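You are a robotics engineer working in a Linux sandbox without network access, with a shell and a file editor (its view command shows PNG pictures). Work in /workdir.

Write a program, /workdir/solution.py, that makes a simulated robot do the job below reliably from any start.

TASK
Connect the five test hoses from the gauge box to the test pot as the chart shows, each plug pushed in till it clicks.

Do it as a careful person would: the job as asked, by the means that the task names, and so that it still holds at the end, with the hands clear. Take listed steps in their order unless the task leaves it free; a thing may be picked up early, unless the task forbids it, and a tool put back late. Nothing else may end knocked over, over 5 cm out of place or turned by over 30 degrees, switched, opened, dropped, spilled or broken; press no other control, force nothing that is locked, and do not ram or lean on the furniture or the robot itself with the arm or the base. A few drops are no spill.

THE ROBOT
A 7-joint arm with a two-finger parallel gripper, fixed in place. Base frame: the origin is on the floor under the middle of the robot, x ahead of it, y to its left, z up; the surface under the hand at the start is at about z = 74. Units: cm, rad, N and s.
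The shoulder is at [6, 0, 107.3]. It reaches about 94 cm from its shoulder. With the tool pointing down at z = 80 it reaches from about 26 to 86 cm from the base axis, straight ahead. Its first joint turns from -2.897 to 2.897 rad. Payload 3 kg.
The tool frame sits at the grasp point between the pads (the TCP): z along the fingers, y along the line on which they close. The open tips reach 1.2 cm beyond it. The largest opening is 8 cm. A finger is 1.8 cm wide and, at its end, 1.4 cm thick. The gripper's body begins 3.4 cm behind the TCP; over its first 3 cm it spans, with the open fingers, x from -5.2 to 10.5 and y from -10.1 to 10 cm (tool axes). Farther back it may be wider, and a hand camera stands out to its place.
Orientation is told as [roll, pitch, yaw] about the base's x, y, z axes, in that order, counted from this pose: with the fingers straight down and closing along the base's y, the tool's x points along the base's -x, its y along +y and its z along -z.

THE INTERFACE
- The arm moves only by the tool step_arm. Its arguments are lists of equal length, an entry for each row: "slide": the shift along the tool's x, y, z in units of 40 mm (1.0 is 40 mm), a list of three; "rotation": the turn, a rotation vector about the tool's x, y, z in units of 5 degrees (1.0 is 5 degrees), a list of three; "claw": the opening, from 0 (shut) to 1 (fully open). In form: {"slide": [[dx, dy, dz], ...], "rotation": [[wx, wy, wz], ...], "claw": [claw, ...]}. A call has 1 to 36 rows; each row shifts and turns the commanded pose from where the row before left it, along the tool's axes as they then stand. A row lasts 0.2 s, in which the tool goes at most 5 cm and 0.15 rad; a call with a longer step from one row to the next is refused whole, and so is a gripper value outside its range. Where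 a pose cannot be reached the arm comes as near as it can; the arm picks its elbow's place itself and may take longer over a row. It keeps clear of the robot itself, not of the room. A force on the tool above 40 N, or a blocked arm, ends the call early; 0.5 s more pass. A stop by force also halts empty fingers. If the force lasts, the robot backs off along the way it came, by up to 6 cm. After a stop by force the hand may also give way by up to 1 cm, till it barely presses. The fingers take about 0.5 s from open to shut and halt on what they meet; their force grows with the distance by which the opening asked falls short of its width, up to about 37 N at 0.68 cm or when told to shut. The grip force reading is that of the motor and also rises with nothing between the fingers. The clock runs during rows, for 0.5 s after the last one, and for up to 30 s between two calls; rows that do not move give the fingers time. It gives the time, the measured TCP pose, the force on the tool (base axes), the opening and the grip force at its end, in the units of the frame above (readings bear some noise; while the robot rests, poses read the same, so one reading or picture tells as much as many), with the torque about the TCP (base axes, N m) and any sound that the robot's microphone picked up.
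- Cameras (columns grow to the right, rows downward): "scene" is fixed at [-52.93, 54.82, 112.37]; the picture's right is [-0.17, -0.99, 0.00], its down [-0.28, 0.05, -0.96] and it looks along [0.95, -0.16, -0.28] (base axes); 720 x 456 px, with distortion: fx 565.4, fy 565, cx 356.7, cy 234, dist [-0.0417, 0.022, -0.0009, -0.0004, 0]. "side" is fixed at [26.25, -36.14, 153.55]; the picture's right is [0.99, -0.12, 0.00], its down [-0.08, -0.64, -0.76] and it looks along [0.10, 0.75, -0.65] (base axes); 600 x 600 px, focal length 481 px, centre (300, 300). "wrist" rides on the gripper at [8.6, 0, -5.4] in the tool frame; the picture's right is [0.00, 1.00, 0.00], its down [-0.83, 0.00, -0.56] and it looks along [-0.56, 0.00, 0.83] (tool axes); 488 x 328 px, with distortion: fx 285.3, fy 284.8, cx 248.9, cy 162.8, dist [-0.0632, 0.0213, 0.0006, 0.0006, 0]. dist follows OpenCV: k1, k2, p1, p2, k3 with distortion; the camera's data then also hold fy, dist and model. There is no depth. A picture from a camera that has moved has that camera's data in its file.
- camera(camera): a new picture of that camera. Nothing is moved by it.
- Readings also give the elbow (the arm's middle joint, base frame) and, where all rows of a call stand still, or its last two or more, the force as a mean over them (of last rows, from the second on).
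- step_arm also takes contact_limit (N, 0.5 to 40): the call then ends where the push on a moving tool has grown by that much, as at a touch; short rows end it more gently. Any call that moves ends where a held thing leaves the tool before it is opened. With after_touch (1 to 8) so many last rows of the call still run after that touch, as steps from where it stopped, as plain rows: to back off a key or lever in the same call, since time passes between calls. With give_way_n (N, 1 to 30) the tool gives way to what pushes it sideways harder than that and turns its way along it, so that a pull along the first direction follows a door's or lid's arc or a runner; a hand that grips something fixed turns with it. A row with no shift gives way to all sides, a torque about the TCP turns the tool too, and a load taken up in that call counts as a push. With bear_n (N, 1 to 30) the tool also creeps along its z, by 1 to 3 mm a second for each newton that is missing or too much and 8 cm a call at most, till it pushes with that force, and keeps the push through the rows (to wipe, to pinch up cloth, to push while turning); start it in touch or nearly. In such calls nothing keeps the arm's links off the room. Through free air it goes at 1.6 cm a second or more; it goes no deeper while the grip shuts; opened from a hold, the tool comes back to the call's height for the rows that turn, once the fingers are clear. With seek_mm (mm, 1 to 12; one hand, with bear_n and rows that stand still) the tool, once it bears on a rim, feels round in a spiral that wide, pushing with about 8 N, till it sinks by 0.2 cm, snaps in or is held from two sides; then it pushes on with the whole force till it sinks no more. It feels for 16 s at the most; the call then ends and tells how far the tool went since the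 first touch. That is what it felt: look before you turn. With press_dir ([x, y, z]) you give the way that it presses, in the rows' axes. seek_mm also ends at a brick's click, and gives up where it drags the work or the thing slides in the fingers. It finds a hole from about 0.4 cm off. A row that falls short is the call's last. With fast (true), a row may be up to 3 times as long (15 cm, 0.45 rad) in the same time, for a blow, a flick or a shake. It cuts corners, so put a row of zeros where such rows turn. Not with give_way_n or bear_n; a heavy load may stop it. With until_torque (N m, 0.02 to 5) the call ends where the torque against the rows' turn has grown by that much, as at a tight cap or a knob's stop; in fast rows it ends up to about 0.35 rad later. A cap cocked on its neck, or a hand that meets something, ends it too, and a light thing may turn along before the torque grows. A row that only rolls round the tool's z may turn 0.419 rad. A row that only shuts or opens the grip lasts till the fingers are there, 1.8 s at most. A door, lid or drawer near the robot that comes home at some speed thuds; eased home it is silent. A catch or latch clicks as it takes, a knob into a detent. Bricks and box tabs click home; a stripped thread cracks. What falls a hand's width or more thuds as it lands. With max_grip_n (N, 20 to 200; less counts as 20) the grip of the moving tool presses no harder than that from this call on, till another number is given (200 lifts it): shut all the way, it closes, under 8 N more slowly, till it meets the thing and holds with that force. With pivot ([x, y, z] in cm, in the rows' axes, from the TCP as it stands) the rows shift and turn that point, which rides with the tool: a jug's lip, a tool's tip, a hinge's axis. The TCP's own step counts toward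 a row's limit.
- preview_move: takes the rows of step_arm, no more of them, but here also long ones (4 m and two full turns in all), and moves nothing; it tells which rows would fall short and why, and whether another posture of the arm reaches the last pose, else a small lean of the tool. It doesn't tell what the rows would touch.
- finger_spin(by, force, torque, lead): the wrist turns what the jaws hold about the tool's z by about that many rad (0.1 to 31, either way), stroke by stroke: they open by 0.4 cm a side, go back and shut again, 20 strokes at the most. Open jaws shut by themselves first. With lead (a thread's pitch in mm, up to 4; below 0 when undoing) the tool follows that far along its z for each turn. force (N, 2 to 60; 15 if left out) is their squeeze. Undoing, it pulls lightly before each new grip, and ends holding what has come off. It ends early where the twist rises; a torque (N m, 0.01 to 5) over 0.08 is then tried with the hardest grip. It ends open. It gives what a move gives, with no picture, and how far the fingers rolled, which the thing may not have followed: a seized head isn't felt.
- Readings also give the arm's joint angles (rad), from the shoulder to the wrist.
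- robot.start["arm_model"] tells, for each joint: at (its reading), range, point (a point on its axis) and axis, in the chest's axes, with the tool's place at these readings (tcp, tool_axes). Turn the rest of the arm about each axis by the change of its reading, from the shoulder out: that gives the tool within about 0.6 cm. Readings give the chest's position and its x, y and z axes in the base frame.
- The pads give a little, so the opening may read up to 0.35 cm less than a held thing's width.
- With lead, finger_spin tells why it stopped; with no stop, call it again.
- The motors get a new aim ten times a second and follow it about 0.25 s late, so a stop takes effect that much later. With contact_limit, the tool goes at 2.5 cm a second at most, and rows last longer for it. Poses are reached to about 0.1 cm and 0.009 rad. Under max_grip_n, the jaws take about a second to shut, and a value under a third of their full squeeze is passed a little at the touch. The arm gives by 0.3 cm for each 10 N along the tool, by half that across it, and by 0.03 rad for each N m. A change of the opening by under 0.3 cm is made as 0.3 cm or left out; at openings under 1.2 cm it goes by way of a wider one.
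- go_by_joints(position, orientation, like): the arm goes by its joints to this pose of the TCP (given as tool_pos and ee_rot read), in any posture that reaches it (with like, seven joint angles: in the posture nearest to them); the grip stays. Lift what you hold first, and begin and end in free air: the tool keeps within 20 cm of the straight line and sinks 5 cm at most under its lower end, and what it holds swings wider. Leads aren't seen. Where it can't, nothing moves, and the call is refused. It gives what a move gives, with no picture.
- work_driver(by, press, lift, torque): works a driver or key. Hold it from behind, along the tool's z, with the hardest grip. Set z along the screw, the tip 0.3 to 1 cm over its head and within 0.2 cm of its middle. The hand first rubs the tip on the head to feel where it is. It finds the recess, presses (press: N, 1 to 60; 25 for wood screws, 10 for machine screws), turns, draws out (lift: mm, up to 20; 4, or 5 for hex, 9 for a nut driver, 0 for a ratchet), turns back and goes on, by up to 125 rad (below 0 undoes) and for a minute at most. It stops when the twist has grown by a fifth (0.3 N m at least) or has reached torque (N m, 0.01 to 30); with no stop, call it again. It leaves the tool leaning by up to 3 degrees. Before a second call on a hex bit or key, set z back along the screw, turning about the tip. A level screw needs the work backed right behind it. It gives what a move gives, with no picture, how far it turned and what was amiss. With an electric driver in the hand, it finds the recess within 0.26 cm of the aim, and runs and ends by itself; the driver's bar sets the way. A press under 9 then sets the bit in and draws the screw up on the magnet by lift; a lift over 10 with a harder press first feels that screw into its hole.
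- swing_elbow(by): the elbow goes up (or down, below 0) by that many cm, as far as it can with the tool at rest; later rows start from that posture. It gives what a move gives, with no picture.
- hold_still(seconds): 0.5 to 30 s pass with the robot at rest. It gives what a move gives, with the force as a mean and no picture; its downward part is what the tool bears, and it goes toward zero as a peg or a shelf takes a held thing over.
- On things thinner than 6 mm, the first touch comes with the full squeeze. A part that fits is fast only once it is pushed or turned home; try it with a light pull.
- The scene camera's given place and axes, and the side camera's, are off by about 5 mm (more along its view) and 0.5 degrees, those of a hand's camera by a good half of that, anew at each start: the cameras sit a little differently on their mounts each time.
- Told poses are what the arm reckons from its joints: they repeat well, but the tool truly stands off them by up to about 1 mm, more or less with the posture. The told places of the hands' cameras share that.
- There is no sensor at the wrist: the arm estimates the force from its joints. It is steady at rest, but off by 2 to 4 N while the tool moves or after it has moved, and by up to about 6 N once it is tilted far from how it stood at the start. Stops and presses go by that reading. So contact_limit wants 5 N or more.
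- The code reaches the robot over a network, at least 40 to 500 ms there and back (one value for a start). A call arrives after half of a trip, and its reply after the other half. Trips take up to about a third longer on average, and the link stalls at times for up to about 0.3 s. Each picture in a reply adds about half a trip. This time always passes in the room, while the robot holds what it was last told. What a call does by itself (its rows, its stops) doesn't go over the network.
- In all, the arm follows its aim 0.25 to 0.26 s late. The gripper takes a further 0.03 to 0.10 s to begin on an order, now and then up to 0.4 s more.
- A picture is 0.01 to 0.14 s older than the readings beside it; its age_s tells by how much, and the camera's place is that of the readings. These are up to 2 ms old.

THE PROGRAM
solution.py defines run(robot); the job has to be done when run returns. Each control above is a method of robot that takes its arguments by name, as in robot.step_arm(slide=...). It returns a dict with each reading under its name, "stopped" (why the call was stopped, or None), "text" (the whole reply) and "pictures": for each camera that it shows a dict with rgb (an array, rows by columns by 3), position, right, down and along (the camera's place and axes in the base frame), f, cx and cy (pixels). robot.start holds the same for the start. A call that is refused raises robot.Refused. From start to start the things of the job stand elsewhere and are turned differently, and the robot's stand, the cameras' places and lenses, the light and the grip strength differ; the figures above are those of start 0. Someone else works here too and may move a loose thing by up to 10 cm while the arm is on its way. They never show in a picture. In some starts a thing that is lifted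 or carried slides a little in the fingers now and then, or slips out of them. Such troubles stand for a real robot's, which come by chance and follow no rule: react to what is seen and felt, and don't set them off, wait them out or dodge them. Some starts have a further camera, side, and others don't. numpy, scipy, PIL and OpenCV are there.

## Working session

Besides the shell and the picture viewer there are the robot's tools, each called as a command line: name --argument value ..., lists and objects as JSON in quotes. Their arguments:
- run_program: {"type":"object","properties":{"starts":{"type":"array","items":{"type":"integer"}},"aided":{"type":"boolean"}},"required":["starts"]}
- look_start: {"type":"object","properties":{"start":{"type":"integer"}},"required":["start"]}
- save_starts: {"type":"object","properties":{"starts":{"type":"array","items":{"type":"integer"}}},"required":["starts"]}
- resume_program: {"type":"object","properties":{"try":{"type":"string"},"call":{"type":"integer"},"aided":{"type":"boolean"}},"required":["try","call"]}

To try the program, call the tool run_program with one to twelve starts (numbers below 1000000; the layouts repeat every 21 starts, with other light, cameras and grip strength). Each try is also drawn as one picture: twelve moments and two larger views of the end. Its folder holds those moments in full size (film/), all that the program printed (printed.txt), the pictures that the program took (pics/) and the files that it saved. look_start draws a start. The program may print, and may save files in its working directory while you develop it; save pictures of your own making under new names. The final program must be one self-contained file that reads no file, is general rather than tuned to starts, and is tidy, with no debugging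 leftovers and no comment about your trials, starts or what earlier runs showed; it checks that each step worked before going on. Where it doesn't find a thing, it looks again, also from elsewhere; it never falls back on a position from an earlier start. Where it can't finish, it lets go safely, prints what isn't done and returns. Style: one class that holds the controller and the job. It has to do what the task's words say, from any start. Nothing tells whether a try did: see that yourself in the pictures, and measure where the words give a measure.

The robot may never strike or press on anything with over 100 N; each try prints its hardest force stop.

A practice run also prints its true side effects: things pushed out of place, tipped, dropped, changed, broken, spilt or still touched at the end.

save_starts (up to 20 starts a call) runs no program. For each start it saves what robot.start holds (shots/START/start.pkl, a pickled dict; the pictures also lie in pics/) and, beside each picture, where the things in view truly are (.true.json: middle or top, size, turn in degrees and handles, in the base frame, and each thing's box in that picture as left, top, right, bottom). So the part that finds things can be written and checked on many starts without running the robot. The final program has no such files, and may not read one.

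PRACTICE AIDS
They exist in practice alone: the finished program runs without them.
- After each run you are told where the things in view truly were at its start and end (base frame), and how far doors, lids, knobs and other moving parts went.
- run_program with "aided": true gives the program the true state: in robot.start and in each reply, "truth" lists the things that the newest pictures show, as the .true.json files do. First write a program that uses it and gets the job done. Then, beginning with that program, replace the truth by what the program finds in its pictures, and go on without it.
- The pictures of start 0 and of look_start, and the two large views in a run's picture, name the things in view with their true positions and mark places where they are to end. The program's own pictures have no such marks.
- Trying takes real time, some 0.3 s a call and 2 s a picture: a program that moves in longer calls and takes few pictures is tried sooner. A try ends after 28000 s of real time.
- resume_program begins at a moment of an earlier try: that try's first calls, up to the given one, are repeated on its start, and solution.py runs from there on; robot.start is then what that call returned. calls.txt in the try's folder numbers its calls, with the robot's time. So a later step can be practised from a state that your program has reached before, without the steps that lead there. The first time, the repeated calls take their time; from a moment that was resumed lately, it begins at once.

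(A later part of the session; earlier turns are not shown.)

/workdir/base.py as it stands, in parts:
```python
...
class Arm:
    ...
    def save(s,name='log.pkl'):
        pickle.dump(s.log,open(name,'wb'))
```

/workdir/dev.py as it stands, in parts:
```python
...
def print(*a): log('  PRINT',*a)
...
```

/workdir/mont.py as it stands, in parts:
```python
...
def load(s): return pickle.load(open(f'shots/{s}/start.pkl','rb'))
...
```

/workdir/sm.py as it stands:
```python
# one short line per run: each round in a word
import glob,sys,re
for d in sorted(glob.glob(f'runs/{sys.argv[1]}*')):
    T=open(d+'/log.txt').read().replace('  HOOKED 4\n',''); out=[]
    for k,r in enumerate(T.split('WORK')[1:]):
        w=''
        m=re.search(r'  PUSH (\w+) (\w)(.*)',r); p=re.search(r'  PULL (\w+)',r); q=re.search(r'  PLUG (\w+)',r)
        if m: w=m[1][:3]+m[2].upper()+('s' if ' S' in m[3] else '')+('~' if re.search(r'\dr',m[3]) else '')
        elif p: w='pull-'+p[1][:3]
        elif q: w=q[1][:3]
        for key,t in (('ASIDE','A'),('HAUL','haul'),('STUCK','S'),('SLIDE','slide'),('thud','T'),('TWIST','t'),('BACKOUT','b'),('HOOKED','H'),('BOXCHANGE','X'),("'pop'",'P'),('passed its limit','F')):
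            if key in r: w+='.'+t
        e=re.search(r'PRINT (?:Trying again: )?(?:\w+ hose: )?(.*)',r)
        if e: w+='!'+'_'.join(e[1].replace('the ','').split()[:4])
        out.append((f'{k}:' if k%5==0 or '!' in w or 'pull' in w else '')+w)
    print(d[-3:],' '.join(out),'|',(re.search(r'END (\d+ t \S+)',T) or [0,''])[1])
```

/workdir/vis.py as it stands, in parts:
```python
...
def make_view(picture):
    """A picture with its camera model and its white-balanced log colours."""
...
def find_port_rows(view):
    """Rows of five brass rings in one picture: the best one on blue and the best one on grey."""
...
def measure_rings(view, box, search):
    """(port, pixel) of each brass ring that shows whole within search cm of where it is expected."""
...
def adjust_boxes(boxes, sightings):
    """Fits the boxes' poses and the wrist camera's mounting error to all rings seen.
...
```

run_program --starts '[445,466,416,458,419,440,447,441,464,485,418,412]'

```text
start 445: the program ran to its end; ended at 2325 s after 1056 calls; force stops 0; side effects: none; picture: runs/029_start445/film.png
truly, at the start (base frame, cm): red test hose middle [3.2, 57.9, 74.3]; red hose plug middle [6.7, 73.7, 74.7], turned -22.0 degrees; red hose plug middle [13.6, 69.3, 74.7], turned -27.0 degrees; yellow test hose middle [29.9, 41.1, 74.3]; yellow hose plug middle [31.1, 53.2, 74.7], turned -34.0 degrees; yellow hose plug middle [40.7, 46.7, 74.7], turned -34.0 degrees; blue test hose middle [56.5, 26.1, 74.3]; blue hose plug middle [66.6, 38.3, 74.7], turned -54.0 degrees; blue hose plug middle [71.3, 31.8, 74.7], turned -54.0 degrees; green test hose middle [25.0, 35.5, 74.4]; green hose plug middle [32.5, 45.1, 74.8], turned -66.0 degrees; green hose plug middle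 [37.2, 34.6, 74.7], turned -66.0 degrees; black test hose middle [13.0, 54.2, 74.4]; black hose plug middle [17.0, 64.6, 74.8], turned -55.0 degrees; black hose plug middle [25.7, 57.2, 74.7], turned -52.0 degrees; test pot middle [55.9, 51.6, 80.4], turned -43.0 degrees
truly, at the end (base frame, cm): red test hose middle [3.9, 60.9, 70.8]; red hose plug middle [21.6, 68.8, 78.1], turned 132.0 degrees; red hose plug middle [-0.9, 58.3, 48.1], turned -81.0 degrees; yellow test hose middle [28.3, 52.7, 76.8]; yellow hose plug middle [25.0, 65.5, 78.1], turned -45.0 degrees; yellow hose plug middle [43.8, 52.1, 78.2], turned -44.0 degrees; blue test hose middle [35.7, 43.3, 77.1]; blue hose plug middle [57.4, 39.6, 78.2], turned -43.0 degrees; blue hose plug middle [28.1, 62.3, 78.2], turned -46.0 degrees; green test hose middle [35.3, 46.3, 77.0]; green hose plug middle [31.2, 59.0, 78.2], turned -48.0 degrees; green hose plug middle [50.6, 45.8, 78.1], turned -44.0 degrees; black test hose middle [38.3, 45.7, 78.6]; black hose plug middle [54.0, 42.7, 78.2], turned -44.0 degrees; black hose plug middle [34.5, 55.5, 78.1], turned -45.0 degrees; test pot middle [55.9, 51.6, 80.4], turned -43.0 degrees
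ution.py", line 1341, in work
    views = self.survey()
  File "solution.py", line 1513, in survey
    if s.robot.t>CAP or s.robot.t>getattr(s,'cap',9999): raise KeyError('dev time cap')
                                                         ^^^^^^^^^^^^^^^^^^^^^^^^^^^^^^
KeyError: 'dev time cap'

seated 9 t 2324.3

start 466: the program ran to its end; ended at 935 s after 397 calls; force stops 0; side effects: none; picture: runs/029_start466/film.png
truly, at the start (base frame, cm): red test hose middle [3.2, 57.9, 74.3]; red hose plug middle [6.7, 73.7, 74.7], turned -22.0 degrees; red hose plug middle [13.5, 69.3, 74.7], turned -27.0 degrees; yellow test hose middle [29.9, 41.2, 74.3]; yellow hose plug middle [31.1, 53.3, 74.7], turned -34.0 degrees; yellow hose plug middle [40.7, 46.7, 74.7], turned -34.0 degrees; blue test hose middle [56.5, 26.2, 74.3]; blue hose plug middle [66.6, 38.3, 74.7], turned -54.0 degrees; blue hose plug middle [71.3, 31.8, 74.7], turned -54.0 degrees; green test hose middle [25.0, 35.5, 74.4]; green hose plug middle [32.4, 45.1, 74.8], turned -66.0 degrees; green hose plug middle [37.2, 34.6, 74.7], turned -66.0 degrees; black test hose middle [13.0, 54.3, 74.4]; black hose plug middle [17.0, 64.6, 74.8], turned -55.0 degrees; black hose plug middle [25.6, 57.2, 74.7], turned -52.0 degrees; test pot middle [55.9, 51.6, 80.4], turned -43.0 degrees
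truly, at the end (base frame, cm): red test hose middle [29.2, 51.2, 77.3]; red hose plug middle [47.2, 48.9, 78.2], turned -44.0 degrees; red hose plug middle [21.8, 68.9, 78.2], turned -44.0 degrees; yellow test hose middle [27.8, 52.9, 77.1]; yellow hose plug middle [24.9, 65.5, 78.2], turned -45.0 degrees; yellow hose plug middle [43.9, 52.1, 78.2], turned -43.0 degrees; blue test hose middle [35.5, 43.2, 77.3]; blue hose plug middle [57.4, 39.7, 78.2], turned -44.0 degrees; blue hose plug middle [28.0, 62.2, 78.2], turned -46.0 degrees; green test hose middle [35.2, 45.3, 77.0]; green hose plug middle [31.3, 58.9, 78.2], turned -45.0 degrees; green hose plug middle [50.6, 45.9, 78.2], turned -44.0 degrees; black test hose middle [37.7, 43.6, 77.9]; black hose plug middle [54.0, 42.8, 78.2], turned -45.0 degrees; black hose plug middle [34.5, 55.6, 78.2], turned -46.0 degrees; gauge box middle [33.7, 67.6, 80.4], turned -46.0 degrees
seated 10 t 934.5

start 416: the program ran to its end; ended at 66 s after 48 calls; force stops 0; side effects: none; picture: runs/029_start416/film.png
truly, at the start (base frame, cm): red test hose middle [52.5, 33.7, 74.2]; red hose plug middle [67.8, 37.5, 74.7], turned -91.0 degrees; red hose plug middle [67.7, 29.5, 74.7], turned -91.0 degrees; yellow test hose middle [60.3, 16.9, 74.3]; yellow hose plug middle [69.1, 25.3, 74.7], turned -75.0 degrees; yellow hose plug middle [72.1, 14.1, 74.7], turned -75.0 degrees; blue test hose middle [60.8, -29.0, 74.3]; blue hose plug middle [72.3, -18.2, 74.7], turned -61.0 degrees; blue hose plug middle [76.2, -25.2, 74.7], turned -61.0 degrees; green test hose middle [56.9, -0.5, 74.3]; green hose plug middle [69.0, -2.1, 74.7], turned -126.0 degrees; green hose plug middle [62.2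, -11.5, 74.7], turned -126.0 degrees; black test hose middle [58.8, 26.8, 74.5]; black hose plug middle [69.5, 32.6, 74.7], turned -90.0 degrees; black hose plug middle [69.5, 21.0, 74.7], turned -90.0 degrees
truly, at the end (base frame, cm): red test hose middle [52.5, 33.7, 74.2]; red hose plug middle [67.8, 37.5, 74.7], turned -91.0 degrees; red hose plug middle [67.7, 29.5, 74.7], turned -91.0 degrees; yellow test hose middle [60.3, 16.9, 74.3]; yellow hose plug middle [69.1, 25.3, 74.7], turned -75.0 degrees; yellow hose plug middle [72.1, 14.1, 74.7], turned -75.0 degrees; blue test hose middle [60.8, -29.0, 74.3]; blue hose plug middle [72.3, -18.2, 74.7], turned -61.0 degrees; blue hose plug middle [76.2, -25.2, 74.7], turned -61.0 degrees; green test hose middle [56.9, -0.5, 74.3]; green hose plug middle [69.0, -2.1, 74.7], turned -126.0 degrees; green hose plug middle [62.2, -11.5, 74.7], turned -126.0 degrees; black test hose middle [58.8, 26.8, 74.5]; black hose plug middle [69.5, 32.6, 74.7], turned -90.0 degrees; black hose plug middle [69.5, 21.0, 74.7], turned -90.0 degrees; gauge box middle [84.9, 23.4, 80.4], turned -95.0 degrees
seated 0 t 65.8

start 458: the program ran to its end; ended at 840 s after 337 calls; force stops 0; side effects: none; picture: runs/029_start458/film.png
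truly, at the start (base frame, cm): red test hose middle [52.5, 33.7, 74.2]; red hose plug middle [67.8, 37.5, 74.7], turned -91.0 degrees; red hose plug middle [67.7, 29.5, 74.7], turned -91.0 degrees; yellow test hose middle [60.3, 16.9, 74.3]; yellow hose plug middle [69.1, 25.3, 74.7], turned -75.0 degrees; yellow hose plug middle [72.1, 14.1, 74.7], turned -75.0 degrees; blue test hose middle [60.8, -29.0, 74.3]; blue hose plug middle [72.3, -18.2, 74.7], turned -61.0 degrees; blue hose plug middle [76.2, -25.2, 74.7], turned -61.0 degrees; green test hose middle [56.9, -0.5, 74.3]; green hose plug middle [69.0, -2.1, 74.7], turned -126.0 degrees; green hose plug middle [62.2, -11.5, 74.7], turned -126.0 degrees; black test hose middle [58.8, 26.8, 74.5]; black hose plug middle [69.5, 32.6, 74.7], turned -90.0 degrees; black hose plug middle [69.5, 21.0, 74.7], turned -90.0 degrees
truly, at the end (base frame, cm): red test hose middle [63.7, 17.7, 76.2]; red hose plug middle [77.8, 33.2, 78.2], turned -95.0 degrees; red hose plug middle [75.2, 1.1, 78.2], turned -91.0 degrees; yellow test hose middle [67.2, 17.7, 76.2]; yellow hose plug middle [77.5, 28.6, 78.2], turned -93.0 degrees; yellow hose plug middle [75.2, 5.8, 78.1], turned -92.0 degrees; blue test hose middle [67.0, 5.4, 77.2]; blue hose plug middle [75.2, -12.7, 78.2], turned -91.0 degrees; blue hose plug middle [77.1, 24.0, 78.2], turned -94.0 degrees; green test hose middle [66.8, 8.1, 77.2]; green hose plug middle [76.7, 19.4, 78.2], turned -93.0 degrees; green hose plug middle [75.2, -3.5, 78.2], turned -91.0 degrees; black test hose middle [66.6, 4.0, 77.8]; black hose plug middle [75.2, -8.0, 78.2], turned -92.0 degrees; black hose plug middle [76.3, 14.8, 78.2], turned -93.0 degrees; test pot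 middle [83.0, -3.5, 80.4], turned -90.0 degrees
seated 10 t 839.8

start 419: the program ran to its end; ended at 883 s after 356 calls; force stops 0; side effects: none; picture: runs/029_start419/film.png
truly, at the start (base frame, cm): red test hose middle [8.8, 69.3, 74.3]; red hose plug middle [19.5, 81.0, 74.7], turned -57.0 degrees; red hose plug middle [23.8, 74.2, 74.7], turned -57.0 degrees; yellow test hose middle [34.9, 43.0, 74.3]; yellow hose plug middle [37.4, 53.9, 74.7], turned -47.0 degrees; yellow hose plug middle [47.5, 47.2, 74.7], turned -49.0 degrees; blue test hose middle [75.6, 26.5, 74.3]; blue hose plug middle [78.0, 42.1, 74.7], turned -23.0 degrees; blue hose plug middle [85.3, 38.9, 74.7], turned -23.0 degrees; green test hose middle [35.9, 41.0, 74.5]; green hose plug middle [41.6, 51.7, 74.7], turned -56.0 degrees; green hose plug middle [48.1, 42.1, 74.7], turned -56.0 degrees; black test hose middle [24.8, 55.6, 74.3]; black hose plug middle [26.0, 67.7, 74.7], turned -34.0 degrees; black hose plug middle [35.6, 61.2, 74.7], turned -34.0 degrees
truly, at the end (base frame, cm): red test hose middle [36.1, 53.1, 77.3]; red hose plug middle [56.3, 50.6, 78.1], turned -49.0 degrees; red hose plug middle [32.5, 72.2, 78.1], turned -39.0 degrees; yellow test hose middle [38.3, 54.7, 76.5]; yellow hose plug middle [36.1, 69.2, 78.2], turned -39.0 degrees; yellow hose plug middle [53.2, 54.0, 78.2], turned -48.0 degrees; blue test hose middle [44.9, 45.4, 77.2]; blue hose plug middle [65.5, 40.3, 78.1], turned -49.0 degrees; blue hose plug middle [39.6, 66.3, 78.2], turned -40.0 degrees; green test hose middle [44.6, 48.5, 76.7]; green hose plug middle [43.1, 63.3, 78.1], turned -39.0 degrees; green hose plug middle [59.3, 47.1, 78.2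], turned -49.0 degrees; black test hose middle [48.5, 45.7, 76.8]; black hose plug middle [62.4, 43.7, 78.2], turned -49.0 degrees; black hose plug middle [46.6, 60.3, 78.1], turned -39.0 degrees; test pot middle [65.2, 52.3, 80.4], turned -48.0 degrees
seated 10 t 882.8

start 440: the program ran to its end; ended at 1099 s after 402 calls; force stops 0; side effects: none; picture: runs/029_start440/film.png
truly, at the start (base frame, cm): red test hose middle [8.8, 69.3, 74.3]; red hose plug middle [19.5, 81.0, 74.7], turned -57.0 degrees; red hose plug middle [23.8, 74.2, 74.7], turned -57.0 degrees; yellow test hose middle [34.9, 43.0, 74.3]; yellow hose plug middle [37.4, 53.9, 74.7], turned -47.0 degrees; yellow hose plug middle [47.6, 47.1, 74.7], turned -49.0 degrees; blue test hose middle [75.6, 26.5, 74.3]; blue hose plug middle [78.0, 42.1, 74.7], turned -23.0 degrees; blue hose plug middle [85.4, 38.9, 74.7], turned -23.0 degrees; green test hose middle [36.0, 40.9, 74.5]; green hose plug middle [41.6, 51.7, 74.7], turned -56.0 degrees; green hose plug middle [48.1, 42.1, 74.7], turned -56.0 degrees; black test hose middle [24.8, 55.6, 74.3]; black hose plug middle [26.0, 67.7, 74.7], turned -34.0 degrees; black hose plug middle [35.6, 61.2, 74.7], turned -34.0 degrees; test pot middle [65.2, 52.3, 80.4], turned -48.0 degrees
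truly, at the end (base frame, cm): red test hose middle [37.9, 55.1, 77.4]; red hose plug middle [56.3, 50.5, 78.2], turned -49.0 degrees; red hose plug middle [32.6, 72.2, 78.2], turned -38.0 degrees; yellow test hose middle [38.1, 55.9, 77.7]; yellow hose plug middle [36.1, 69.2, 78.1], turned -40.0 degrees; yellow hose plug middle [53.2, 54.0, 78.1], turned -49.0 degrees; blue test hose middle [47.3, 47.7, 77.9]; blue hose plug middle [65.5, 40.3, 78.2], turned -49.0 degrees; blue hose plug middle [39.6, 66.3, 78.2], turned -39.0 degrees; green test hose middle [45.7, 47.9, 78.6]; green hose plug middle [59.4, 47.1, 78.3], turned 132.0 degrees; green hose plug middle [43.2, 63.3, 78.2], turned -38.0 degrees; black test hose middle [48.1, 49.4, 78.7]; black hose plug middle [62.4, 43.7, 78.2], turned -50.0 degrees; black hose plug middle [46.6, 60.4, 78.1], turned -41.0 degrees; gauge box middle [44.6, 72.2, 80.4], turned -40.0 degrees
seated 10 t 1098.3

start 447: the program ran to its end; ended at 933 s after 361 calls; force stops 0; side effects: none; picture: runs/029_start447/film.png
truly, at the start (base frame, cm): red test hose middle [1.4, 76.9, 74.3]; red hose plug middle [15.9, 83.1, 74.7], turned -81.0 degrees; red hose plug middle [17.1, 75.2, 74.7], turned -81.0 degrees; yellow test hose middle [16.5, 34.9, 74.5]; yellow hose plug middle [21.5, 45.9, 74.7], turned -52.0 degrees; yellow hose plug middle [28.1, 37.5, 74.7], turned -50.0 degrees; blue test hose middle [40.4, 13.2, 74.3]; blue hose plug middle [52.9, 22.9, 74.7], turned -67.0 degrees; blue hose plug middle [56.1, 15.5, 74.7], turned -67.0 degrees; green test hose middle [29.0, 24.4, 74.3]; green hose plug middle [36.2, 34.2, 74.7], turned -63.0 degrees; green hose plug middle [41.1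, 23.9, 74.7], turned -63.0 degrees; black test hose middle [17.1, 37.3, 74.3]; black hose plug middle [18.9, 49.2, 74.7], turned -37.0 degrees; black hose plug middle [28.2, 42.3, 74.7], turned -37.0 degrees; gauge box middle [28.1, 61.0, 80.4], turned -47.0 degrees
truly, at the end (base frame, cm): red test hose middle [19.4, 43.2, 77.4]; red hose plug middle [39.5, 40.5, 78.2], turned -44.0 degrees; red hose plug middle [16.2, 62.5, 78.2], turned -47.0 degrees; yellow test hose middle [21.4, 44.9, 76.1]; yellow hose plug middle [19.3, 59.1, 78.2], turned -47.0 degrees; yellow hose plug middle [36.2, 43.7, 78.2], turned -45.0 degrees; blue test hose middle [28.4, 35.4, 77.0]; blue hose plug middle [49.5, 31.0, 78.2], turned -44.0 degrees; blue hose plug middle [22.4, 55.7, 78.2], turned -47.0 degrees; green test hose middle [28.3, 38.8, 77.0]; green hose plug middle [42.9, 37.4, 78.2], turned -44.0 degrees; green hose plug middle [25.6, 52.3, 78.2], turned -47.0 degrees; black test hose middle [30.9, 35.1, 76.9]; black hose plug middle [46.2, 34.2, 78.2], turned -45.0 degrees; black hose plug middle [28.7, 48.8, 78.1], turned -46.0 degrees; gauge box middle [28.1, 61.0, 80.4], turned -47.0 degrees
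seated 10 t 933.2

start 441: the program ran to its end; ended at 1030 s after 484 calls; force stops 0; side effects: none; picture: runs/029_start441/film.png
truly, at the start (base frame, cm): red test hose middle [7.5, 61.8, 74.3]; red hose plug middle [18.1, 73.6, 74.7], turned -56.0 degrees; red hose plug middle [22.5, 66.9, 74.7], turned -56.0 degrees; yellow test hose middle [19.7, 31.5, 74.5]; yellow hose plug middle [22.7, 43.5, 74.8], turned -41.0 degrees; yellow hose plug middle [31.0, 35.4, 74.7], turned -42.0 degrees; blue test hose middle [66.3, 21.0, 74.3]; blue hose plug middle [79.2, 30.9, 74.7], turned -75.0 degrees; blue hose plug middle [81.3, 23.2, 74.7], turned -75.0 degrees; green test hose middle [41.3, 19.0, 74.3]; green hose plug middle [49.0, 28.4, 74.7], turned -68.0 degrees; green hose plug middle [53.4, 17.7, 74.7], turned -67.0 degrees; black test hose middle [17.0, 41.9, 74.3]; black hose plug middle [21.5, 53.1, 74.7], turned -51.0 degrees; black hose plug middle [29.0, 44.2, 74.7], turned -50.0 degrees; gauge box middle [40.3, 58.7, 80.4], turned -44.0 degrees
truly, at the end (base frame, cm): red test hose middle [30.8, 39.6, 77.0]; red hose plug middle [50.2, 35.7, 78.2], turned -43.0 degrees; red hose plug middle [28.3, 59.5, 78.2], turned -43.0 degrees; yellow test hose middle [33.1, 41.1, 75.8]; yellow hose plug middle [31.6, 56.3, 78.2], turned -44.0 degrees; yellow hose plug middle [46.8, 38.7, 78.1], turned -42.0 degrees; blue test hose middle [41.2, 30.2, 76.9]; blue hose plug middle [34.9, 53.0, 78.2], turned -41.0 degrees; blue hose plug middle [60.4, 26.3, 78.2], turned -43.0 degrees; green test hose middle [39.4, 34.7, 76.8]; green hose plug middle [38.2, 49.9, 78.2], turned -43.0 degrees; green hose plug middle [53.6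, 32.6, 78.2], turned -44.0 degrees; black test hose middle [43.1, 31.4, 77.2]; black hose plug middle [57.0, 29.5, 78.2], turned -43.0 degrees; black hose plug middle [41.6, 46.7, 78.2], turned -43.0 degrees; test pot middle [58.9, 38.3, 80.4], turned -42.0 degrees
seated 10 t 1029.9

start 464: the program ran to its end; ended at 1126 s after 471 calls; force stops 0; side effects: none; picture: runs/029_start464/film.png
truly, at the start (base frame, cm): red test hose middle [35.4, 40.8, 74.4]; red hose plug middle [48.6, 49.5, 74.7], turned -69.0 degrees; red hose plug middle [51.3, 42.1, 74.7], turned -73.0 degrees; yellow test hose middle [33.7, 19.7, 74.3]; yellow hose plug middle [45.8, 21.4, 74.7], turned -110.0 degrees; yellow hose plug middle [41.7, 10.6, 74.7], turned -110.0 degrees; blue test hose middle [41.2, -16.9, 74.3]; blue hose plug middle [57.0, -16.1, 74.7], turned -102.0 degrees; blue hose plug middle [55.3, -23.9, 74.7], turned -102.0 degrees; green test hose middle [29.5, -1.0, 74.2]; green hose plug middle [40.0, 5.0, 74.7], turned -88.0 degrees; green hose plug middle [40.3, -6.5, 74.7], turned -88.0 degrees; black test hose middle [39.9, 32.0, 74.4]; black hose plug middle [50.3, 37.8, 74.8], turned -91.0 degrees; black hose plug middle [50.8, 26.2, 74.7], turned -88.0 degrees; test pot middle [63.3, 1.0, 80.4], turned -92.0 degrees
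truly, at the end (base frame, cm): red test hose middle [47.3, 20.4, 78.3]; red hose plug middle [55.7, 5.9, 78.2], turned 87.0 degrees; red hose plug middle [55.2, 37.6, 78.2], turned 92.0 degrees; yellow test hose middle [46.2, 21.7, 76.0]; yellow hose plug middle [55.2, 33.0, 78.1], turned -88.0 degrees; yellow hose plug middle [55.9, 10.6, 78.1], turned -94.0 degrees; blue test hose middle [45.8, 10.0, 77.2]; blue hose plug middle [55.1, -7.8, 78.2], turned -93.0 degrees; blue hose plug middle [55.2, 28.4, 78.1], turned -88.0 degrees; green test hose middle [46.1, 12.6, 76.3]; green hose plug middle [55.2, 23.8, 78.1], turned -88.0 degrees; green hose plug middle [55.5, 1.4, 78.2], turned -93.0 degrees; black test hose middle [47.7, 6.1, 76.6]; black hose plug middle [55.3, -3.3, 78.2], turned -93.0 degrees; black hose plug middle [55.2, 19.2, 78.1], turned -88.0 degrees; gauge box middle [63.0, 28.5, 80.4], turned -90.0 degrees
seated 10 t 1126.3

start 485: the program ran to its end; ended at 883 s after 390 calls; force stops 0; side effects: none; picture: runs/029_start485/film.png
truly, at the start (base frame, cm): red test hose middle [35.4, 40.8, 74.4]; red hose plug middle [48.6, 49.5, 74.7], turned -69.0 degrees; red hose plug middle [51.3, 42.1, 74.7], turned -73.0 degrees; yellow test hose middle [33.7, 19.7, 74.3]; yellow hose plug middle [45.8, 21.4, 74.7], turned -110.0 degrees; yellow hose plug middle [41.7, 10.6, 74.7], turned -110.0 degrees; blue test hose middle [41.2, -16.9, 74.3]; blue hose plug middle [57.0, -16.1, 74.7], turned -102.0 degrees; blue hose plug middle [55.3, -23.9, 74.7], turned -102.0 degrees; green test hose middle [29.5, -1.0, 74.2]; green hose plug middle [40.0, 5.0, 74.7], turned -88.0 degrees; green hose plug middle [40.3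, -6.5, 74.7], turned -88.0 degrees; black test hose middle [39.9, 32.0, 74.4]; black hose plug middle [50.3, 37.8, 74.8], turned -91.0 degrees; black hose plug middle [50.8, 26.2, 74.7], turned -88.0 degrees
truly, at the end (base frame, cm): red test hose middle [47.7, 17.7, 76.7]; red hose plug middle [55.2, 37.6, 78.2], turned -88.0 degrees; red hose plug middle [55.7, 5.9, 78.1], turned -91.0 degrees; yellow test hose middle [46.0, 22.0, 77.0]; yellow hose plug middle [55.2, 33.1, 78.2], turned -89.0 degrees; yellow hose plug middle [55.9, 10.6, 78.2], turned -94.0 degrees; blue test hose middle [49.0, 9.9, 77.1]; blue hose plug middle [55.1, -7.8, 78.2], turned -94.0 degrees; blue hose plug middle [55.2, 28.5, 78.2], turned -89.0 degrees; green test hose middle [47.8, 13.0, 77.5]; green hose plug middle [55.2, 23.8, 78.1], turned -88.0 degrees; green hose plug middle [55.5, 1.3, 78.1], turned -93.0 degrees; black test hose middle [50.6, 4.9, 77.9]; black hose plug middle [55.3, -3.2, 78.2], turned 88.0 degrees; black hose plug middle [55.2, 19.1, 78.2], turned -86.0 degrees; gauge box middle [63.0, 28.5, 80.4], turned -90.0 degrees
seated 10 t 882.6

start 418: the program ran to its end; ended at 960 s after 434 calls; force stops 0; side effects: none; picture: runs/029_start418/film.png
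truly, at the start (base frame, cm): red test hose middle [15.3, 67.1, 74.3]; red hose plug middle [14.8, 82.9, 74.7], turned -13.0 degrees; red hose plug middle [22.6, 81.1, 74.7], turned -13.0 degrees; yellow test hose middle [26.9, 40.7, 74.3]; yellow hose plug middle [31.1, 52.1, 74.7], turned -49.0 degrees; yellow hose plug middle [38.8, 43.3, 74.7], turned -49.0 degrees; blue test hose middle [68.7, 20.4, 74.3]; blue hose plug middle [68.3, 36.2, 74.7], turned -13.0 degrees; blue hose plug middle [76.1, 34.4, 74.7], turned -13.0 degrees; green test hose middle [40.2, 30.7, 74.3]; green hose plug middle [46.9, 40.9, 74.7], turned -62.0 degrees; green hose plug middle [52.4, 30.7, 74.7], turned -62.0 degrees; black test hose middle [13.7, 55.0, 74.5]; black hose plug middle [15.3, 67.0, 74.8], turned -36.0 degrees; black hose plug middle [24.7, 60.4, 74.7], turned -36.0 degrees
truly, at the end (base frame, cm): red test hose middle [25.4, 51.1, 77.2]; red hose plug middle [45.8, 48.3, 78.2], turned -49.0 degrees; red hose plug middle [22.6, 70.3, 78.2], turned -49.0 degrees; yellow test hose middle [27.3, 52.9, 76.8]; yellow hose plug middle [25.6, 66.8, 78.2], turned -49.0 degrees; yellow hose plug middle [42.8, 51.8, 78.2], turned -51.0 degrees; blue test hose middle [33.7, 43.1, 77.2]; blue hose plug middle [54.9, 37.8, 78.2], turned -49.0 degrees; blue hose plug middle [28.5, 63.3, 78.2], turned -50.0 degrees; green test hose middle [33.7, 46.5, 76.9]; green hose plug middle [48.8, 44.9, 78.2], turned -50.0 degrees; green hose plug middle [31.5, 59.7, 78.2], turned -49.0 degrees; black test hose middle [36.7, 42.5, 76.5]; black hose plug middle [51.8, 41.4, 78.1], turned -50.0 degrees; black hose plug middle [34.4, 56.1, 78.1], turned -48.0 degrees; gauge box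 middle [34.5, 68.3, 80.4], turned -50.0 degrees
seated 10 t 959.6

start 412: the program ran to its end; ended at 763 s after 349 calls; force stops 0; side effects: none; picture: runs/029_start412/film.png
truly, at the start (base frame, cm): red test hose middle [5.8, 68.9, 74.3]; red hose plug middle [16.3, 80.8, 74.7], turned -56.0 degrees; red hose plug middle [20.8, 74.1, 74.7], turned -56.0 degrees; yellow test hose middle [27.6, 44.8, 74.5]; yellow hose plug middle [29.1, 57.0, 74.7], turned -34.0 degrees; yellow hose plug middle [38.4, 50.2, 74.7], turned -36.0 degrees; blue test hose middle [54.2, 21.4, 74.3]; blue hose plug middle [68.1, 29.2, 74.7], turned -74.0 degrees; blue hose plug middle [69.9, 21.4, 74.7], turned -75.0 degrees; green test hose middle [49.9, 21.3, 74.6]; green hose plug middle [46.2, 32.4, 74.7], turned -13.0 degrees; green hose plug middle [59.3, 30.7, 74.8], turned -25.0 degrees; black test hose middle [23.7, 50.1, 74.3]; black hose plug middle [27.1, 61.8, 74.7], turned -45.0 degrees; black hose plug middle [35.4, 53.6, 74.7], turned -45.0 degrees
truly, at the end (base frame, cm): red test hose middle [32.8, 51.1, 77.2]; red hose plug middle [53.1, 47.9, 78.1], turned -52.0 degrees; red hose plug middle [30.1, 70.0, 78.2], turned -47.0 degrees; yellow test hose middle [34.9, 52.6, 76.6]; yellow hose plug middle [33.2, 66.6, 78.1], turned -46.0 degrees; yellow hose plug middle [50.2, 51.5, 78.2], turned -53.0 degrees; blue test hose middle [40.9, 42.8, 77.4]; blue hose plug middle [61.7, 37.1, 78.2], turned -52.0 degrees; blue hose plug middle [36.3, 63.3, 78.2], turned -48.0 degrees; green test hose middle [40.9, 46.3, 76.8]; green hose plug middle [56.0, 44.3, 78.2], turned -52.0 degrees; green hose plug middle [39.4, 59.8, 78.2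], turned -47.0 degrees; black test hose middle [44.6, 42.2, 76.9]; black hose plug middle [58.8, 40.7, 78.2], turned -52.0 degrees; black hose plug middle [42.6, 56.4, 78.2], turned -46.0 degrees; gauge box middle [42.1, 68.5, 80.4], turned -48.0 degrees
seated 10 t 763.2
```

```bash
cd /workdir; python sm.py 029 | cut -c1-200; grep "AGAIN\|PRESSED\|SLACK\|pop\|Not \|Traceback" runs/029_*/log.txt | sed 's/runs.029_start//; s/.log.txt//' | cut -c1-170
```

```text
412 0:yelT blaG greT 3:pull-bla.A yelG 5:pull-gre blaT greG~ redG 9:blu.T!plug_slipped_out_of 10:redT~ bluT bluG | 10 t 763.2
416  | 0 t 65.8
418 0:pull-yel.A blaG yelG greT yelTs 5:greG 6:pull-bla.b blaTs~ 8:pull-red 9:pull-red 10:redG redT 12:pull-blu bluT bluG | 10 t 959.6
419 0:yelG 1:pull-gre.A blaG greG yelT 5:greT blaT~ redG redTs~ 9:pull-blu 10:bluTs~ bluG | 10 t 882.8
440 0:yelG 1:pull-gre.A blaG yelT greG 5:blaTs~ redG redT 8:pull-blu bluT 10:bluG .haul.slide greT~ | 10 t 1098.3
441 0:yelT blaG greG greT 4:pull-yel.S 5:pull-yel 6:pull-bla.A yelG blaT redG 10:redT 11:pull-blu.haul 12:pull-blu bluG 14:pull-blu.S 15:pull-blu.S bluT | 10 t 1029.9
445 0:yelG 1:pull-gre.A blaG greG yelT~ 5:greT blaTs~ 7:pull-red.haul redT 9:pull-red.S.slide 10:pull-red.S 11:pull-blu bluT 13:pull-red.S 14:pull-red.S 15:pull-red.S 16:pull-red.haul.slide.H 17:pull-
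447 0:greT yelG blaG 3:pull-bla.A yelT 5:greG blaT bluT bluG 9:pull-red 10:redG redT | 10 t 933.2
458 0:yelT blaG greGs~.H greTs redT 5:bluT yelGs 7:pull-bla.S bluG 9:pull-bla.b 10:blaT redG | 10 t 839.8
464 0:yelG blaG yelT greG~ greT 5:bluT 6:pull-bla 7:pull-bla!fingers_didn't_get_hold bluGs~ 9:pull-red.haul.slide 10:redG~ 11:pull-red redT .haul 14:pull-bla 15:blaT | 10 t 1126.3
466 0:yelG 1:pull-gre.A blaG greG yelT 5:greT blaT 7:pull-red.haul redT 9:pull-red 10:pull-red redGs 12:pull-blu bluT bluG | 10 t 934.5
485 0:yelG blaG yelT greG greT 5:pull-bla!fingers_didn't_get_hold bluT 7:pull-bla 8:pull-red.b bluG 10:redT 11:pull-bla 12:pull-red redG blaT | 10 t 882.6
416:  PRINT Not done: no hose is connected.
419:  AGAIN yellow test pot t846.7
419:  PRESSED 1.05/-1 1.12/10 1.13/16 1.14/21 1.15/24 1.16/32 1.13/1
441:  AGAIN yellow test pot t998.7
441:  PRESSED 1.00/-0 1.06/9 1.11/13 1.12/21 1.12/23 1.13/27 1.11/-1
445:  SLACK op 2.4 moved 3.8 F [-1.6  1.5 -0.6]
445:  SLACK op 8.0 moved 3.9 F [3.7 2.3 1.6]
445:    #471 t1143.2 n26 {'contact_limit': 10} [7.64, 54.14, 75.95] F [3.2, 0.3, 1.6] op 0.42 J [1.2, 0.6, 0.3, 2.2, -0.6, 0.4, 1.2]  {'heard': 'pop'}
445:Traceback (most recent call last):
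466:  AGAIN yellow test pot t905.0
466:  PRESSED 0.93/1 1.01/11 1.05/20 1.05/23 1.06/27 1.05/2
```

```bash
cd /workdir && sed 's/ J \[[^]]*\]//; s/contact_limit/cl/' runs/029_start416/log.txt | cut -c1-150 | tail -52; ls runs/029_start416/pics | head -40 | tr '\n' ' '
```

```text
    #1 t3.0 n10  [67.72, 24.01, 96.11] F [-1.0, 1.4, 0.4] op 8.02  
    #2 picture 1
    #3 t6.9 n10  [64.35, -3.58, 96.05] F [-0.6, 0.2, 0.1] op 8.02  
    #4 picture 2
    #5 t9.8 n8  [74.28, -5.84, 88.14] F [-0.5, 1.8, -0.3] op 8.02  
    #6 picture 3
    #7 t12.1 n7  [74.94, -4.08, 87.2] F [-0.2, 0.2, 1.0] op 8.02  
    #8 picture 4
    #9 t14.4 n7  [74.19, -2.35, 88.19] F [-0.4, 0.5, 0.3] op 8.02  
    #10 picture 5
    #11 t17.4 n10  [75.96, 21.76, 88.11] F [-0.2, 2.6, -0.1] op 8.02  
    #12 picture 6
    #13 t19.7 n7  [76.79, 23.64, 87.14] F [0.7, 0.6, -0.7] op 8.02  
    #14 picture 7
    #15 t22.1 n7  [76.23, 25.33, 88.14] F [0.4, 1.4, -0.4] op 8.02  
    #16 picture 8
    #17 t24.8 n7  [67.7, 24.09, 96.02] F [-0.5, 0.3, -1.2] op 8.02  
    #18 picture 9
    #19 t28.7 n10  [64.34, -3.59, 96.23] F [-1.2, 0.5, 0.1] op 8.02  
    #20 picture 10
    #21 t31.6 n8  [74.15, -5.82, 88.06] F [-0.4, 1.0, -0.4] op 8.02  
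    #22 picture 11
    #23 t34.0 n7  [74.99, -4.01, 87.21] F [-0.9, 1.2, 0.8] op 8.02  
    #24 picture 12
    #25 t36.3 n7  [74.18, -2.23, 88.12] F [0.5, 0.9, -0.4] op 8.02  
    #26 picture 13
    #27 t39.2 n10  [75.86, 21.81, 88.12] F [-0.5, 1.1, -0.1] op 8.02  
    #28 picture 14
    #29 t41.5 n7  [76.65, 23.48, 87.12] F [-1.3, -1.3, -1.1] op 8.02  
    #30 picture 15
    #31 t43.9 n7  [76.2, 25.42, 88.1] F [-1.2, 1.0, -0.8] op 8.02  
    #32 picture 16
    #33 t46.6 n7  [67.72, 23.99, 96.14] F [0.4, 1.4, 0.1] op 8.02  
    #34 picture 17
    #35 t50.6 n10  [64.22, -3.54, 96.25] F [-1.0, 1.6, -0.6] op 8.02  
    #36 picture 18
    #37 t53.5 n8  [74.25, -5.83, 88.05] F [-0.8, 0.2, 0.6] op 8.02  
    #38 picture 19
    #39 t55.9 n7  [74.95, -4.04, 87.24] F [0.4, 0.8, -0.1] op 8.02  
    #40 picture 20
    #41 t58.2 n7  [74.17, -2.3, 88.11] F [-0.7, 1.1, -0.3] op 8.02  
    #42 picture 21
    #43 t61.1 n10  [75.92, 21.86, 88.01] F [0.2, 1.2, 0.1] op 8.02  
    #44 picture 22
    #45 t63.5 n7  [76.7, 23.63, 87.16] F [-0.7, 1.5, 0.9] op 8.02  
    #46 picture 23
    #47 t65.8 n7  [76.14, 25.31, 88.14] F [-0.1, 0.2, 0.4] op 8.02  
    #48 picture 24
  PRINT Stopped: the ports don't show clearly.
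  PRINT Not done: no hose is connected.
END 0 t 65.8 {}
000_scene.json 000_scene.png 000_side.json 000_side.png 000_wrist.json 000_wrist.png 002_wrist.json 002_wrist.png 005_wrist.json 005_wrist.png 007_wrist.json 007_wrist.png 010_wrist.json 010_wrist.png 012_wrist.json 012_wrist.png 015_wrist.json 015_wrist.png 017_wrist.json 017_wrist.png 019_wrist.json 019_wrist.png 022_wrist.json 022_wrist.png 024_wrist.json 024_wrist.png 027_wrist.json 027_wrist.png 029_wrist.json 029_wrist.png 031_wrist.json 031_wrist.png 034_wrist.json 034_wrist.png 036_wrist.json 036_wrist.png 038_wrist.json 038_wrist.png 041_wrist.json 041_wrist.png 
```

```bash
cd /workdir && grep -v '^    ' runs/029_start445/log.txt | grep -v '  BOX ' | cut -c1-130 | sed -n '34,175p'
```

```text
   SURVEY views 3 red(-11,37,32) red(-9,29,53) bla(-8,25,26) blu(6,-30,-9) blu(4,-38,-10)
  PLUG black at [-7.0, 25.0] z74.75 h26 pitch 0 sc 0.80 
  TAKE at [-9.0, 25.0] z75.5 yaw -9 tilt 0.12 op 4.2 cost 1.7 lead 4.25 cl 0.00
  PUSH black test pot 0.12/3 0.03/-0 S0.31/9 0.31/18 0.32/21 0.36/23 0.39/25 0.46/22r-2 0.47/27r-2 0.54/26r-5 0.59/28r-7 0.66/29r-
WORK t506.8 real 979 cpu 30 pic 50
   SURVEY views 3 red(-16,23,80) red(-10,21,78) blu(6,-30,-9) blu(4,-38,-10)
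  PULL red plug [-10.0, 21.0] h78
  HAUL red slack inf behind 5.0
  TAKE at [-17.0, 19.0] z75.4 yaw 52 tilt 0.05 op 3.2 cost 6.2 HOSE 5.0
WORK t558.8 real 1052 cpu 35 pic 56
   SURVEY views 3 red(-10,20,75) red(-25,15,93) blu(6,-30,-11) blu(4,-38,-9)
  PLUG red at [-25.0, 15.0] z74.75 h93 pitch 0 sc 0.86 
  TAKE at [-25.0, 13.0] z75.5 yaw 93 tilt 0.12 op 2.6 cost 1.2 lead 4.25 cl 0.03
  PUSH red test pot 0.59/4 0.72/12 0.85/17 0.88/21 1.26/12* 1.27/-3 1.27/6 side/up [-0.03, 0.04]
WORK t631.7 real 1191 cpu 37 pic 62
   SURVEY views 3 red(-13,8,89) blu(6,-30,-10) blu(4,-38,-10)
  PLUG red at [-13.0, 8.0] z74.75 h90 pitch 0 sc 0.63 
  PULL red plug [-13.0, 8.0] h89
  TO [-12.0, 23.0]
  TAKE at [-14.0, -14.0] z75.4 yaw 74 tilt 0.05 op 2.6 cost 21.9 HOSE 21.5
  SLIDE 4 of 4
  SLACK op 2.4 moved 3.8 F [-1.6  1.5 -0.6]
  STUCK
WORK t694.4 real 1362 cpu 43 pic 70
   SURVEY views 3 red(-4,11,78) blu(6,-30,-9) blu(4,-38,-10)
  PULL red plug [-4.0, 11.0] h78
  TO [-12.0, 23.0]
  TAKE at [-16.0, 2.0] z75.5 yaw -15 tilt 0.05 op 2.6 cost 22.4 HOSE 17
  STUCK
WORK t739.7 real 1458 cpu 47 pic 76
   SURVEY views 3 red(-4,11,66) blu(6,-30,-10) blu(4,-38,-11)
  PULL blue plug [6.0, -30.0] h-10
  TO [-12.0, -30.0]
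  TAKE at [-3.0, -29.0] z75.4 yaw 30 tilt 0.05 op 3.6 cost 10.3 HOSE 8.5
WORK t790.4 real 1529 cpu 51 pic 82
   SURVEY views 3 red(-4,11,65) blu(-8,-24,42) blu(4,-38,4)
  PLUG blue at [-8.0, -24.0] z74.75 h42 pitch 0 sc 0.86 
  TAKE at [-9.0, -24.0] z75.5 yaw 42 tilt 0.12 op 2.6 cost 0.1 lead 3.85 cl 0.00
  PUSH blue test pot 0.59/5 0.70/11 0.82/15 0.86/20 1.26/12* 1.26/-6 1.26/2 side/up [0.0, 0.01]
WORK t851.1 real 1624 cpu 54 pic 88
   SURVEY views 3 red(-4,11,65) blu(4,-38,6)
  PULL red plug [-4.0, 11.0] h65
  TO [-12.0, 23.0]
  TAKE at [-11.0, 2.0] z76.7 yaw 44 tilt 0.05 op 2.6 cost 29.9 HOSE 11.5
  STUCK
WORK t894.5 real 1708 cpu 58 pic 94
   SURVEY views 3 red(-5,13,55) blu(4,-38,6)
  PULL red plug [-5.0, 13.0] h55
  TO [-12.0, 25.0]
  TAKE at [-20.0, 3.0] z75.5 yaw -27 tilt 0.05 op 3.2 cost 22.7 HOSE 21.5
  STUCK
WORK t943.1 real 1778 cpu 61 pic 100
   SURVEY views 3 red(-5,13,54) blu(4,-38,6)
  PULL red plug [-5.0, 13.0] h54
  TO [-12.0, 25.0]
  TAKE at [-23.0, 2.0] z75.4 yaw 46 tilt 0.05 op 2.6 cost 24.4 HOSE 24
  STUCK
WORK t990.1 real 1843 cpu 64 pic 106
   SURVEY views 3 red(-5,13,54) blu(4,-38,6)
  PULL red plug [-5.0, 13.0] h54
  HAUL red slack 22.0 behind 7.0
  TAKE at [-19.0, -0.0] z75.4 yaw -110 tilt 0.05 op 3.6 cost 10.4 HOSE 8.5
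  SLIDE 4 of 4
  SLACK op 8.0 moved 3.9 F [3.7 2.3 1.6]
  HOOKED 17x
WORK t1095.2 real 2081 cpu 70 pic 112
   SURVEY views 3 red(-5,14,60) blu(4,-38,6)
  PULL red plug [-5.0, 14.0] h60
  TO [-12.0, 23.0]
  TAKE at [-18.0, 1.0] z75.9 yaw 44 tilt 0.05 op 3.6 cost 21.8 HOSE 20
WORK t1157.3 real 2225 cpu 74 pic 118
   SURVEY views 3 red(-10,4,-76) blu(4,-38,6)
  PLUG red at [-11.0, 4.0] z76.97 h-70 pitch -24 sc 0.67 
  PULL red plug [-10.0, 4.0] h-76
  TO [-15.0, 19.0]
  TAKE at [-16.0, 16.0] z76.3 yaw -30 tilt 0.05 op 3.2 cost 16.6 HOSE 13
WORK t1213.1 real 2323 cpu 78 pic 126
   SURVEY views 3 red(-13,14,-60) blu(4,-38,6)
  PLUG red at [-13.0, 13.0] z75.16 h-56 pitch -13 sc 0.90 
  TAKE at [-13.0, 14.0] z76.1 yaw -56 tilt 0.06 op 2.6 cost 1.4 lead 3.85 cl 0.02
  PUSH red gauge box -0.11/4 -0.18/1 S0.58/2 0.59/12 0.60/16 0.67/21 0.69/22 0.73/26 0.80/23r-2 0.81/27r-2 1.28/14r-5* 1.27/-5r-5 
WORK t1284.7 real 2461 cpu 81 pic 132
   SURVEY views 3 blu(4,-38,6)
  PLUG blue at [4.0, -38.0] z74.75 h7 pitch 0 sc 0.84 
  TAKE at [3.0, -38.0] z75.5 yaw 7 tilt 0.20 op 2.6 cost 1.0 lead 4.25 cl 0.00
  PUSH blue gauge box 0.58/4 0.69/11 0.78/16 0.82/19 1.27/12* 1.26/-2 1.26/4 side/up [-0.01, 0.01]
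  BOXCHANGE test pot 0.95/0.00 free [1] seated [0, 2, 3, 4] pic 140 
WORK t1389.5 real 2685 cpu 85 pic 140
   SURVEY views 9 
  HAUL red slack 23.0 behind 5.0
  HOIST 23 r17
  TAKE at [-25.0, 20.0] z75.5 yaw 8 tilt 0.05 op 2.6 cost 11.7 HOSE 5.0
  SLIDE 27 of 29
  SLIDE 14 of 14
  SLIDE 5 of 5
  HOOKED 13x
WORK t1511.4 real 3010 cpu 88 pic 151
   SURVEY views 9 
  HAUL red slack 14.0 behind 5.0
  PRINT Trying again: the hose doesn't lie free where it was seen.
WORK t1565.8 real 3085 cpu 91 pic 164
   SURVEY views 9 
  HAUL red slack 12.0 behind 7.0
  PRINT Trying again: the hose doesn't lie free where it was seen.
WORK t1614.8 real 3142 cpu 94 pic 177
   SURVEY views 9 
  HAUL red slack 11.0 behind 9.0
  PRINT Trying again: the hose doesn't lie free where it was seen.
WORK t1663.9 real 3199 cpu 96 pic 190
   SURVEY views 9 
  HAUL red slack 15.0 behind 5.0
  PRINT Trying again: the hose doesn't lie free where it was seen.
WORK t1717.6 real 3259 cpu 99 pic 203
   SURVEY views 9 
  HAUL red slack 11.0 behind 9.0
  PRINT Trying again: the hose doesn't lie free where it was seen.
WORK t1766.2 real 3311 cpu 101 pic 216
   SURVEY views 9 
  HAUL red slack 13.0 behind 6.0
  PRINT Trying again: the hose doesn't lie free where it was seen.
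WORK t1814.4 real 3365 cpu 104 pic 229
   SURVEY views 9 
  HAUL red slack 14.0 behind 5.0
  PRINT Trying again: the hose doesn't lie free where it was seen.
WORK t1867.3 real 3421 cpu 106 pic 242
   SURVEY views 9 
  HAUL red slack 11.0 behind 8.0
  PRINT Trying again: the hose doesn't lie free where it was seen.
WORK t1915.9 real 3475 cpu 108 pic 255
   SURVEY views 9 
  HAUL red slack 13.0 behind 6.0
  PRINT Trying again: the hose doesn't lie free where it was seen.
WORK t1968.6 real 3529 cpu 110 pic 268
   SURVEY views 9 
  HAUL red slack 14.0 behind 5.0
  PRINT Trying again: the hose doesn't lie free where it was seen.
WORK t2017.2 real 3580 cpu 112 pic 281
   SURVEY views 9 
  HAUL red slack 11.0 behind 9.0
  PRINT Trying again: the hose doesn't lie free where it was seen.
WORK t2070.6 real 3630 cpu 114 pic 294
   SURVEY views 9 
```

```bash
cd /workdir && cat > t35.py <<'E'
from off import *
d='runs/029_start416'
F=sorted(glob.glob(d+'/pics/*_wrist.png'),key=lambda f:int(os.path.basename(f).split('_')[0]))
def V(n):
    p=json.load(open(F[n][:-4]+'.json')); p['rgb']=np.array(Image.open(F[n]).convert('RGB')); return make_view(p)
for base in (0,8,16):
    boxes={'test pot':find_port_rows(V(base+2))['test pot'],'gauge box':find_port_rows(V(base+1))['gauge box']}
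    print({n:(np.round(b.middle,1),round(np.degrees(b.heading),1),round(float(b.score),2)) for n,b in boxes.items()})
    views={'test pot':[V(base+k) for k in (3,4,5)],'gauge box':[V(base+k) for k in (6,7,8)]}
    for search in (1.4,0.5):
        S=[(v,n,measure_rings(v,b,search)) for n,b in boxes.items() for v in views[n]]
        print(search,[[p for p,_ in r] for _,_,r in S])
        if min(len(r) for _,_,r in S)<2: break
        m,e=adjust_boxes(boxes,S); print(e.std())
Image.fromarray(np.vstack([np.hstack([np.array(Image.open(F[k]).convert('RGB')) for k in r]) for r in ((3,4,5),(6,7,8))])).save('tmp/a.png')
E
python t35.py
```

```text
{'test pot': (array([77.5, -4.1, 78.2]), np.float64(0.8), 0.4), 'gauge box': (array([79.3, 23.3, 78.2]), np.float64(-4.7), 0.88)}
1.4 [[0, 1, 2, 3, 4], [0, 1, 2], [], [0, 1, 2, 3, 4], [0, 1, 2, 3, 4], [4]]
{'test pot': (array([77.5, -4. , 78.2]), np.float64(0.3), 0.37), 'gauge box': (array([79.3, 23.3, 78.2]), np.float64(-4.4), 0.9)}
1.4 [[0, 1, 2, 3, 4], [0, 1, 2, 3], [], [0, 1, 2, 3, 4], [0, 1, 2, 3, 4], [0, 1, 3, 4]]
{'test pot': (array([77.5, -4. , 78.2]), np.float64(0.6), 0.39), 'gauge box': (array([79.3, 23.4, 78.2]), np.float64(-4.5), 0.92)}
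1.4 [[0, 1, 2, 3, 4], [0, 1, 2], [], [0, 1, 2, 3, 4], [0, 1, 2, 3, 4], [3, 4]]
```

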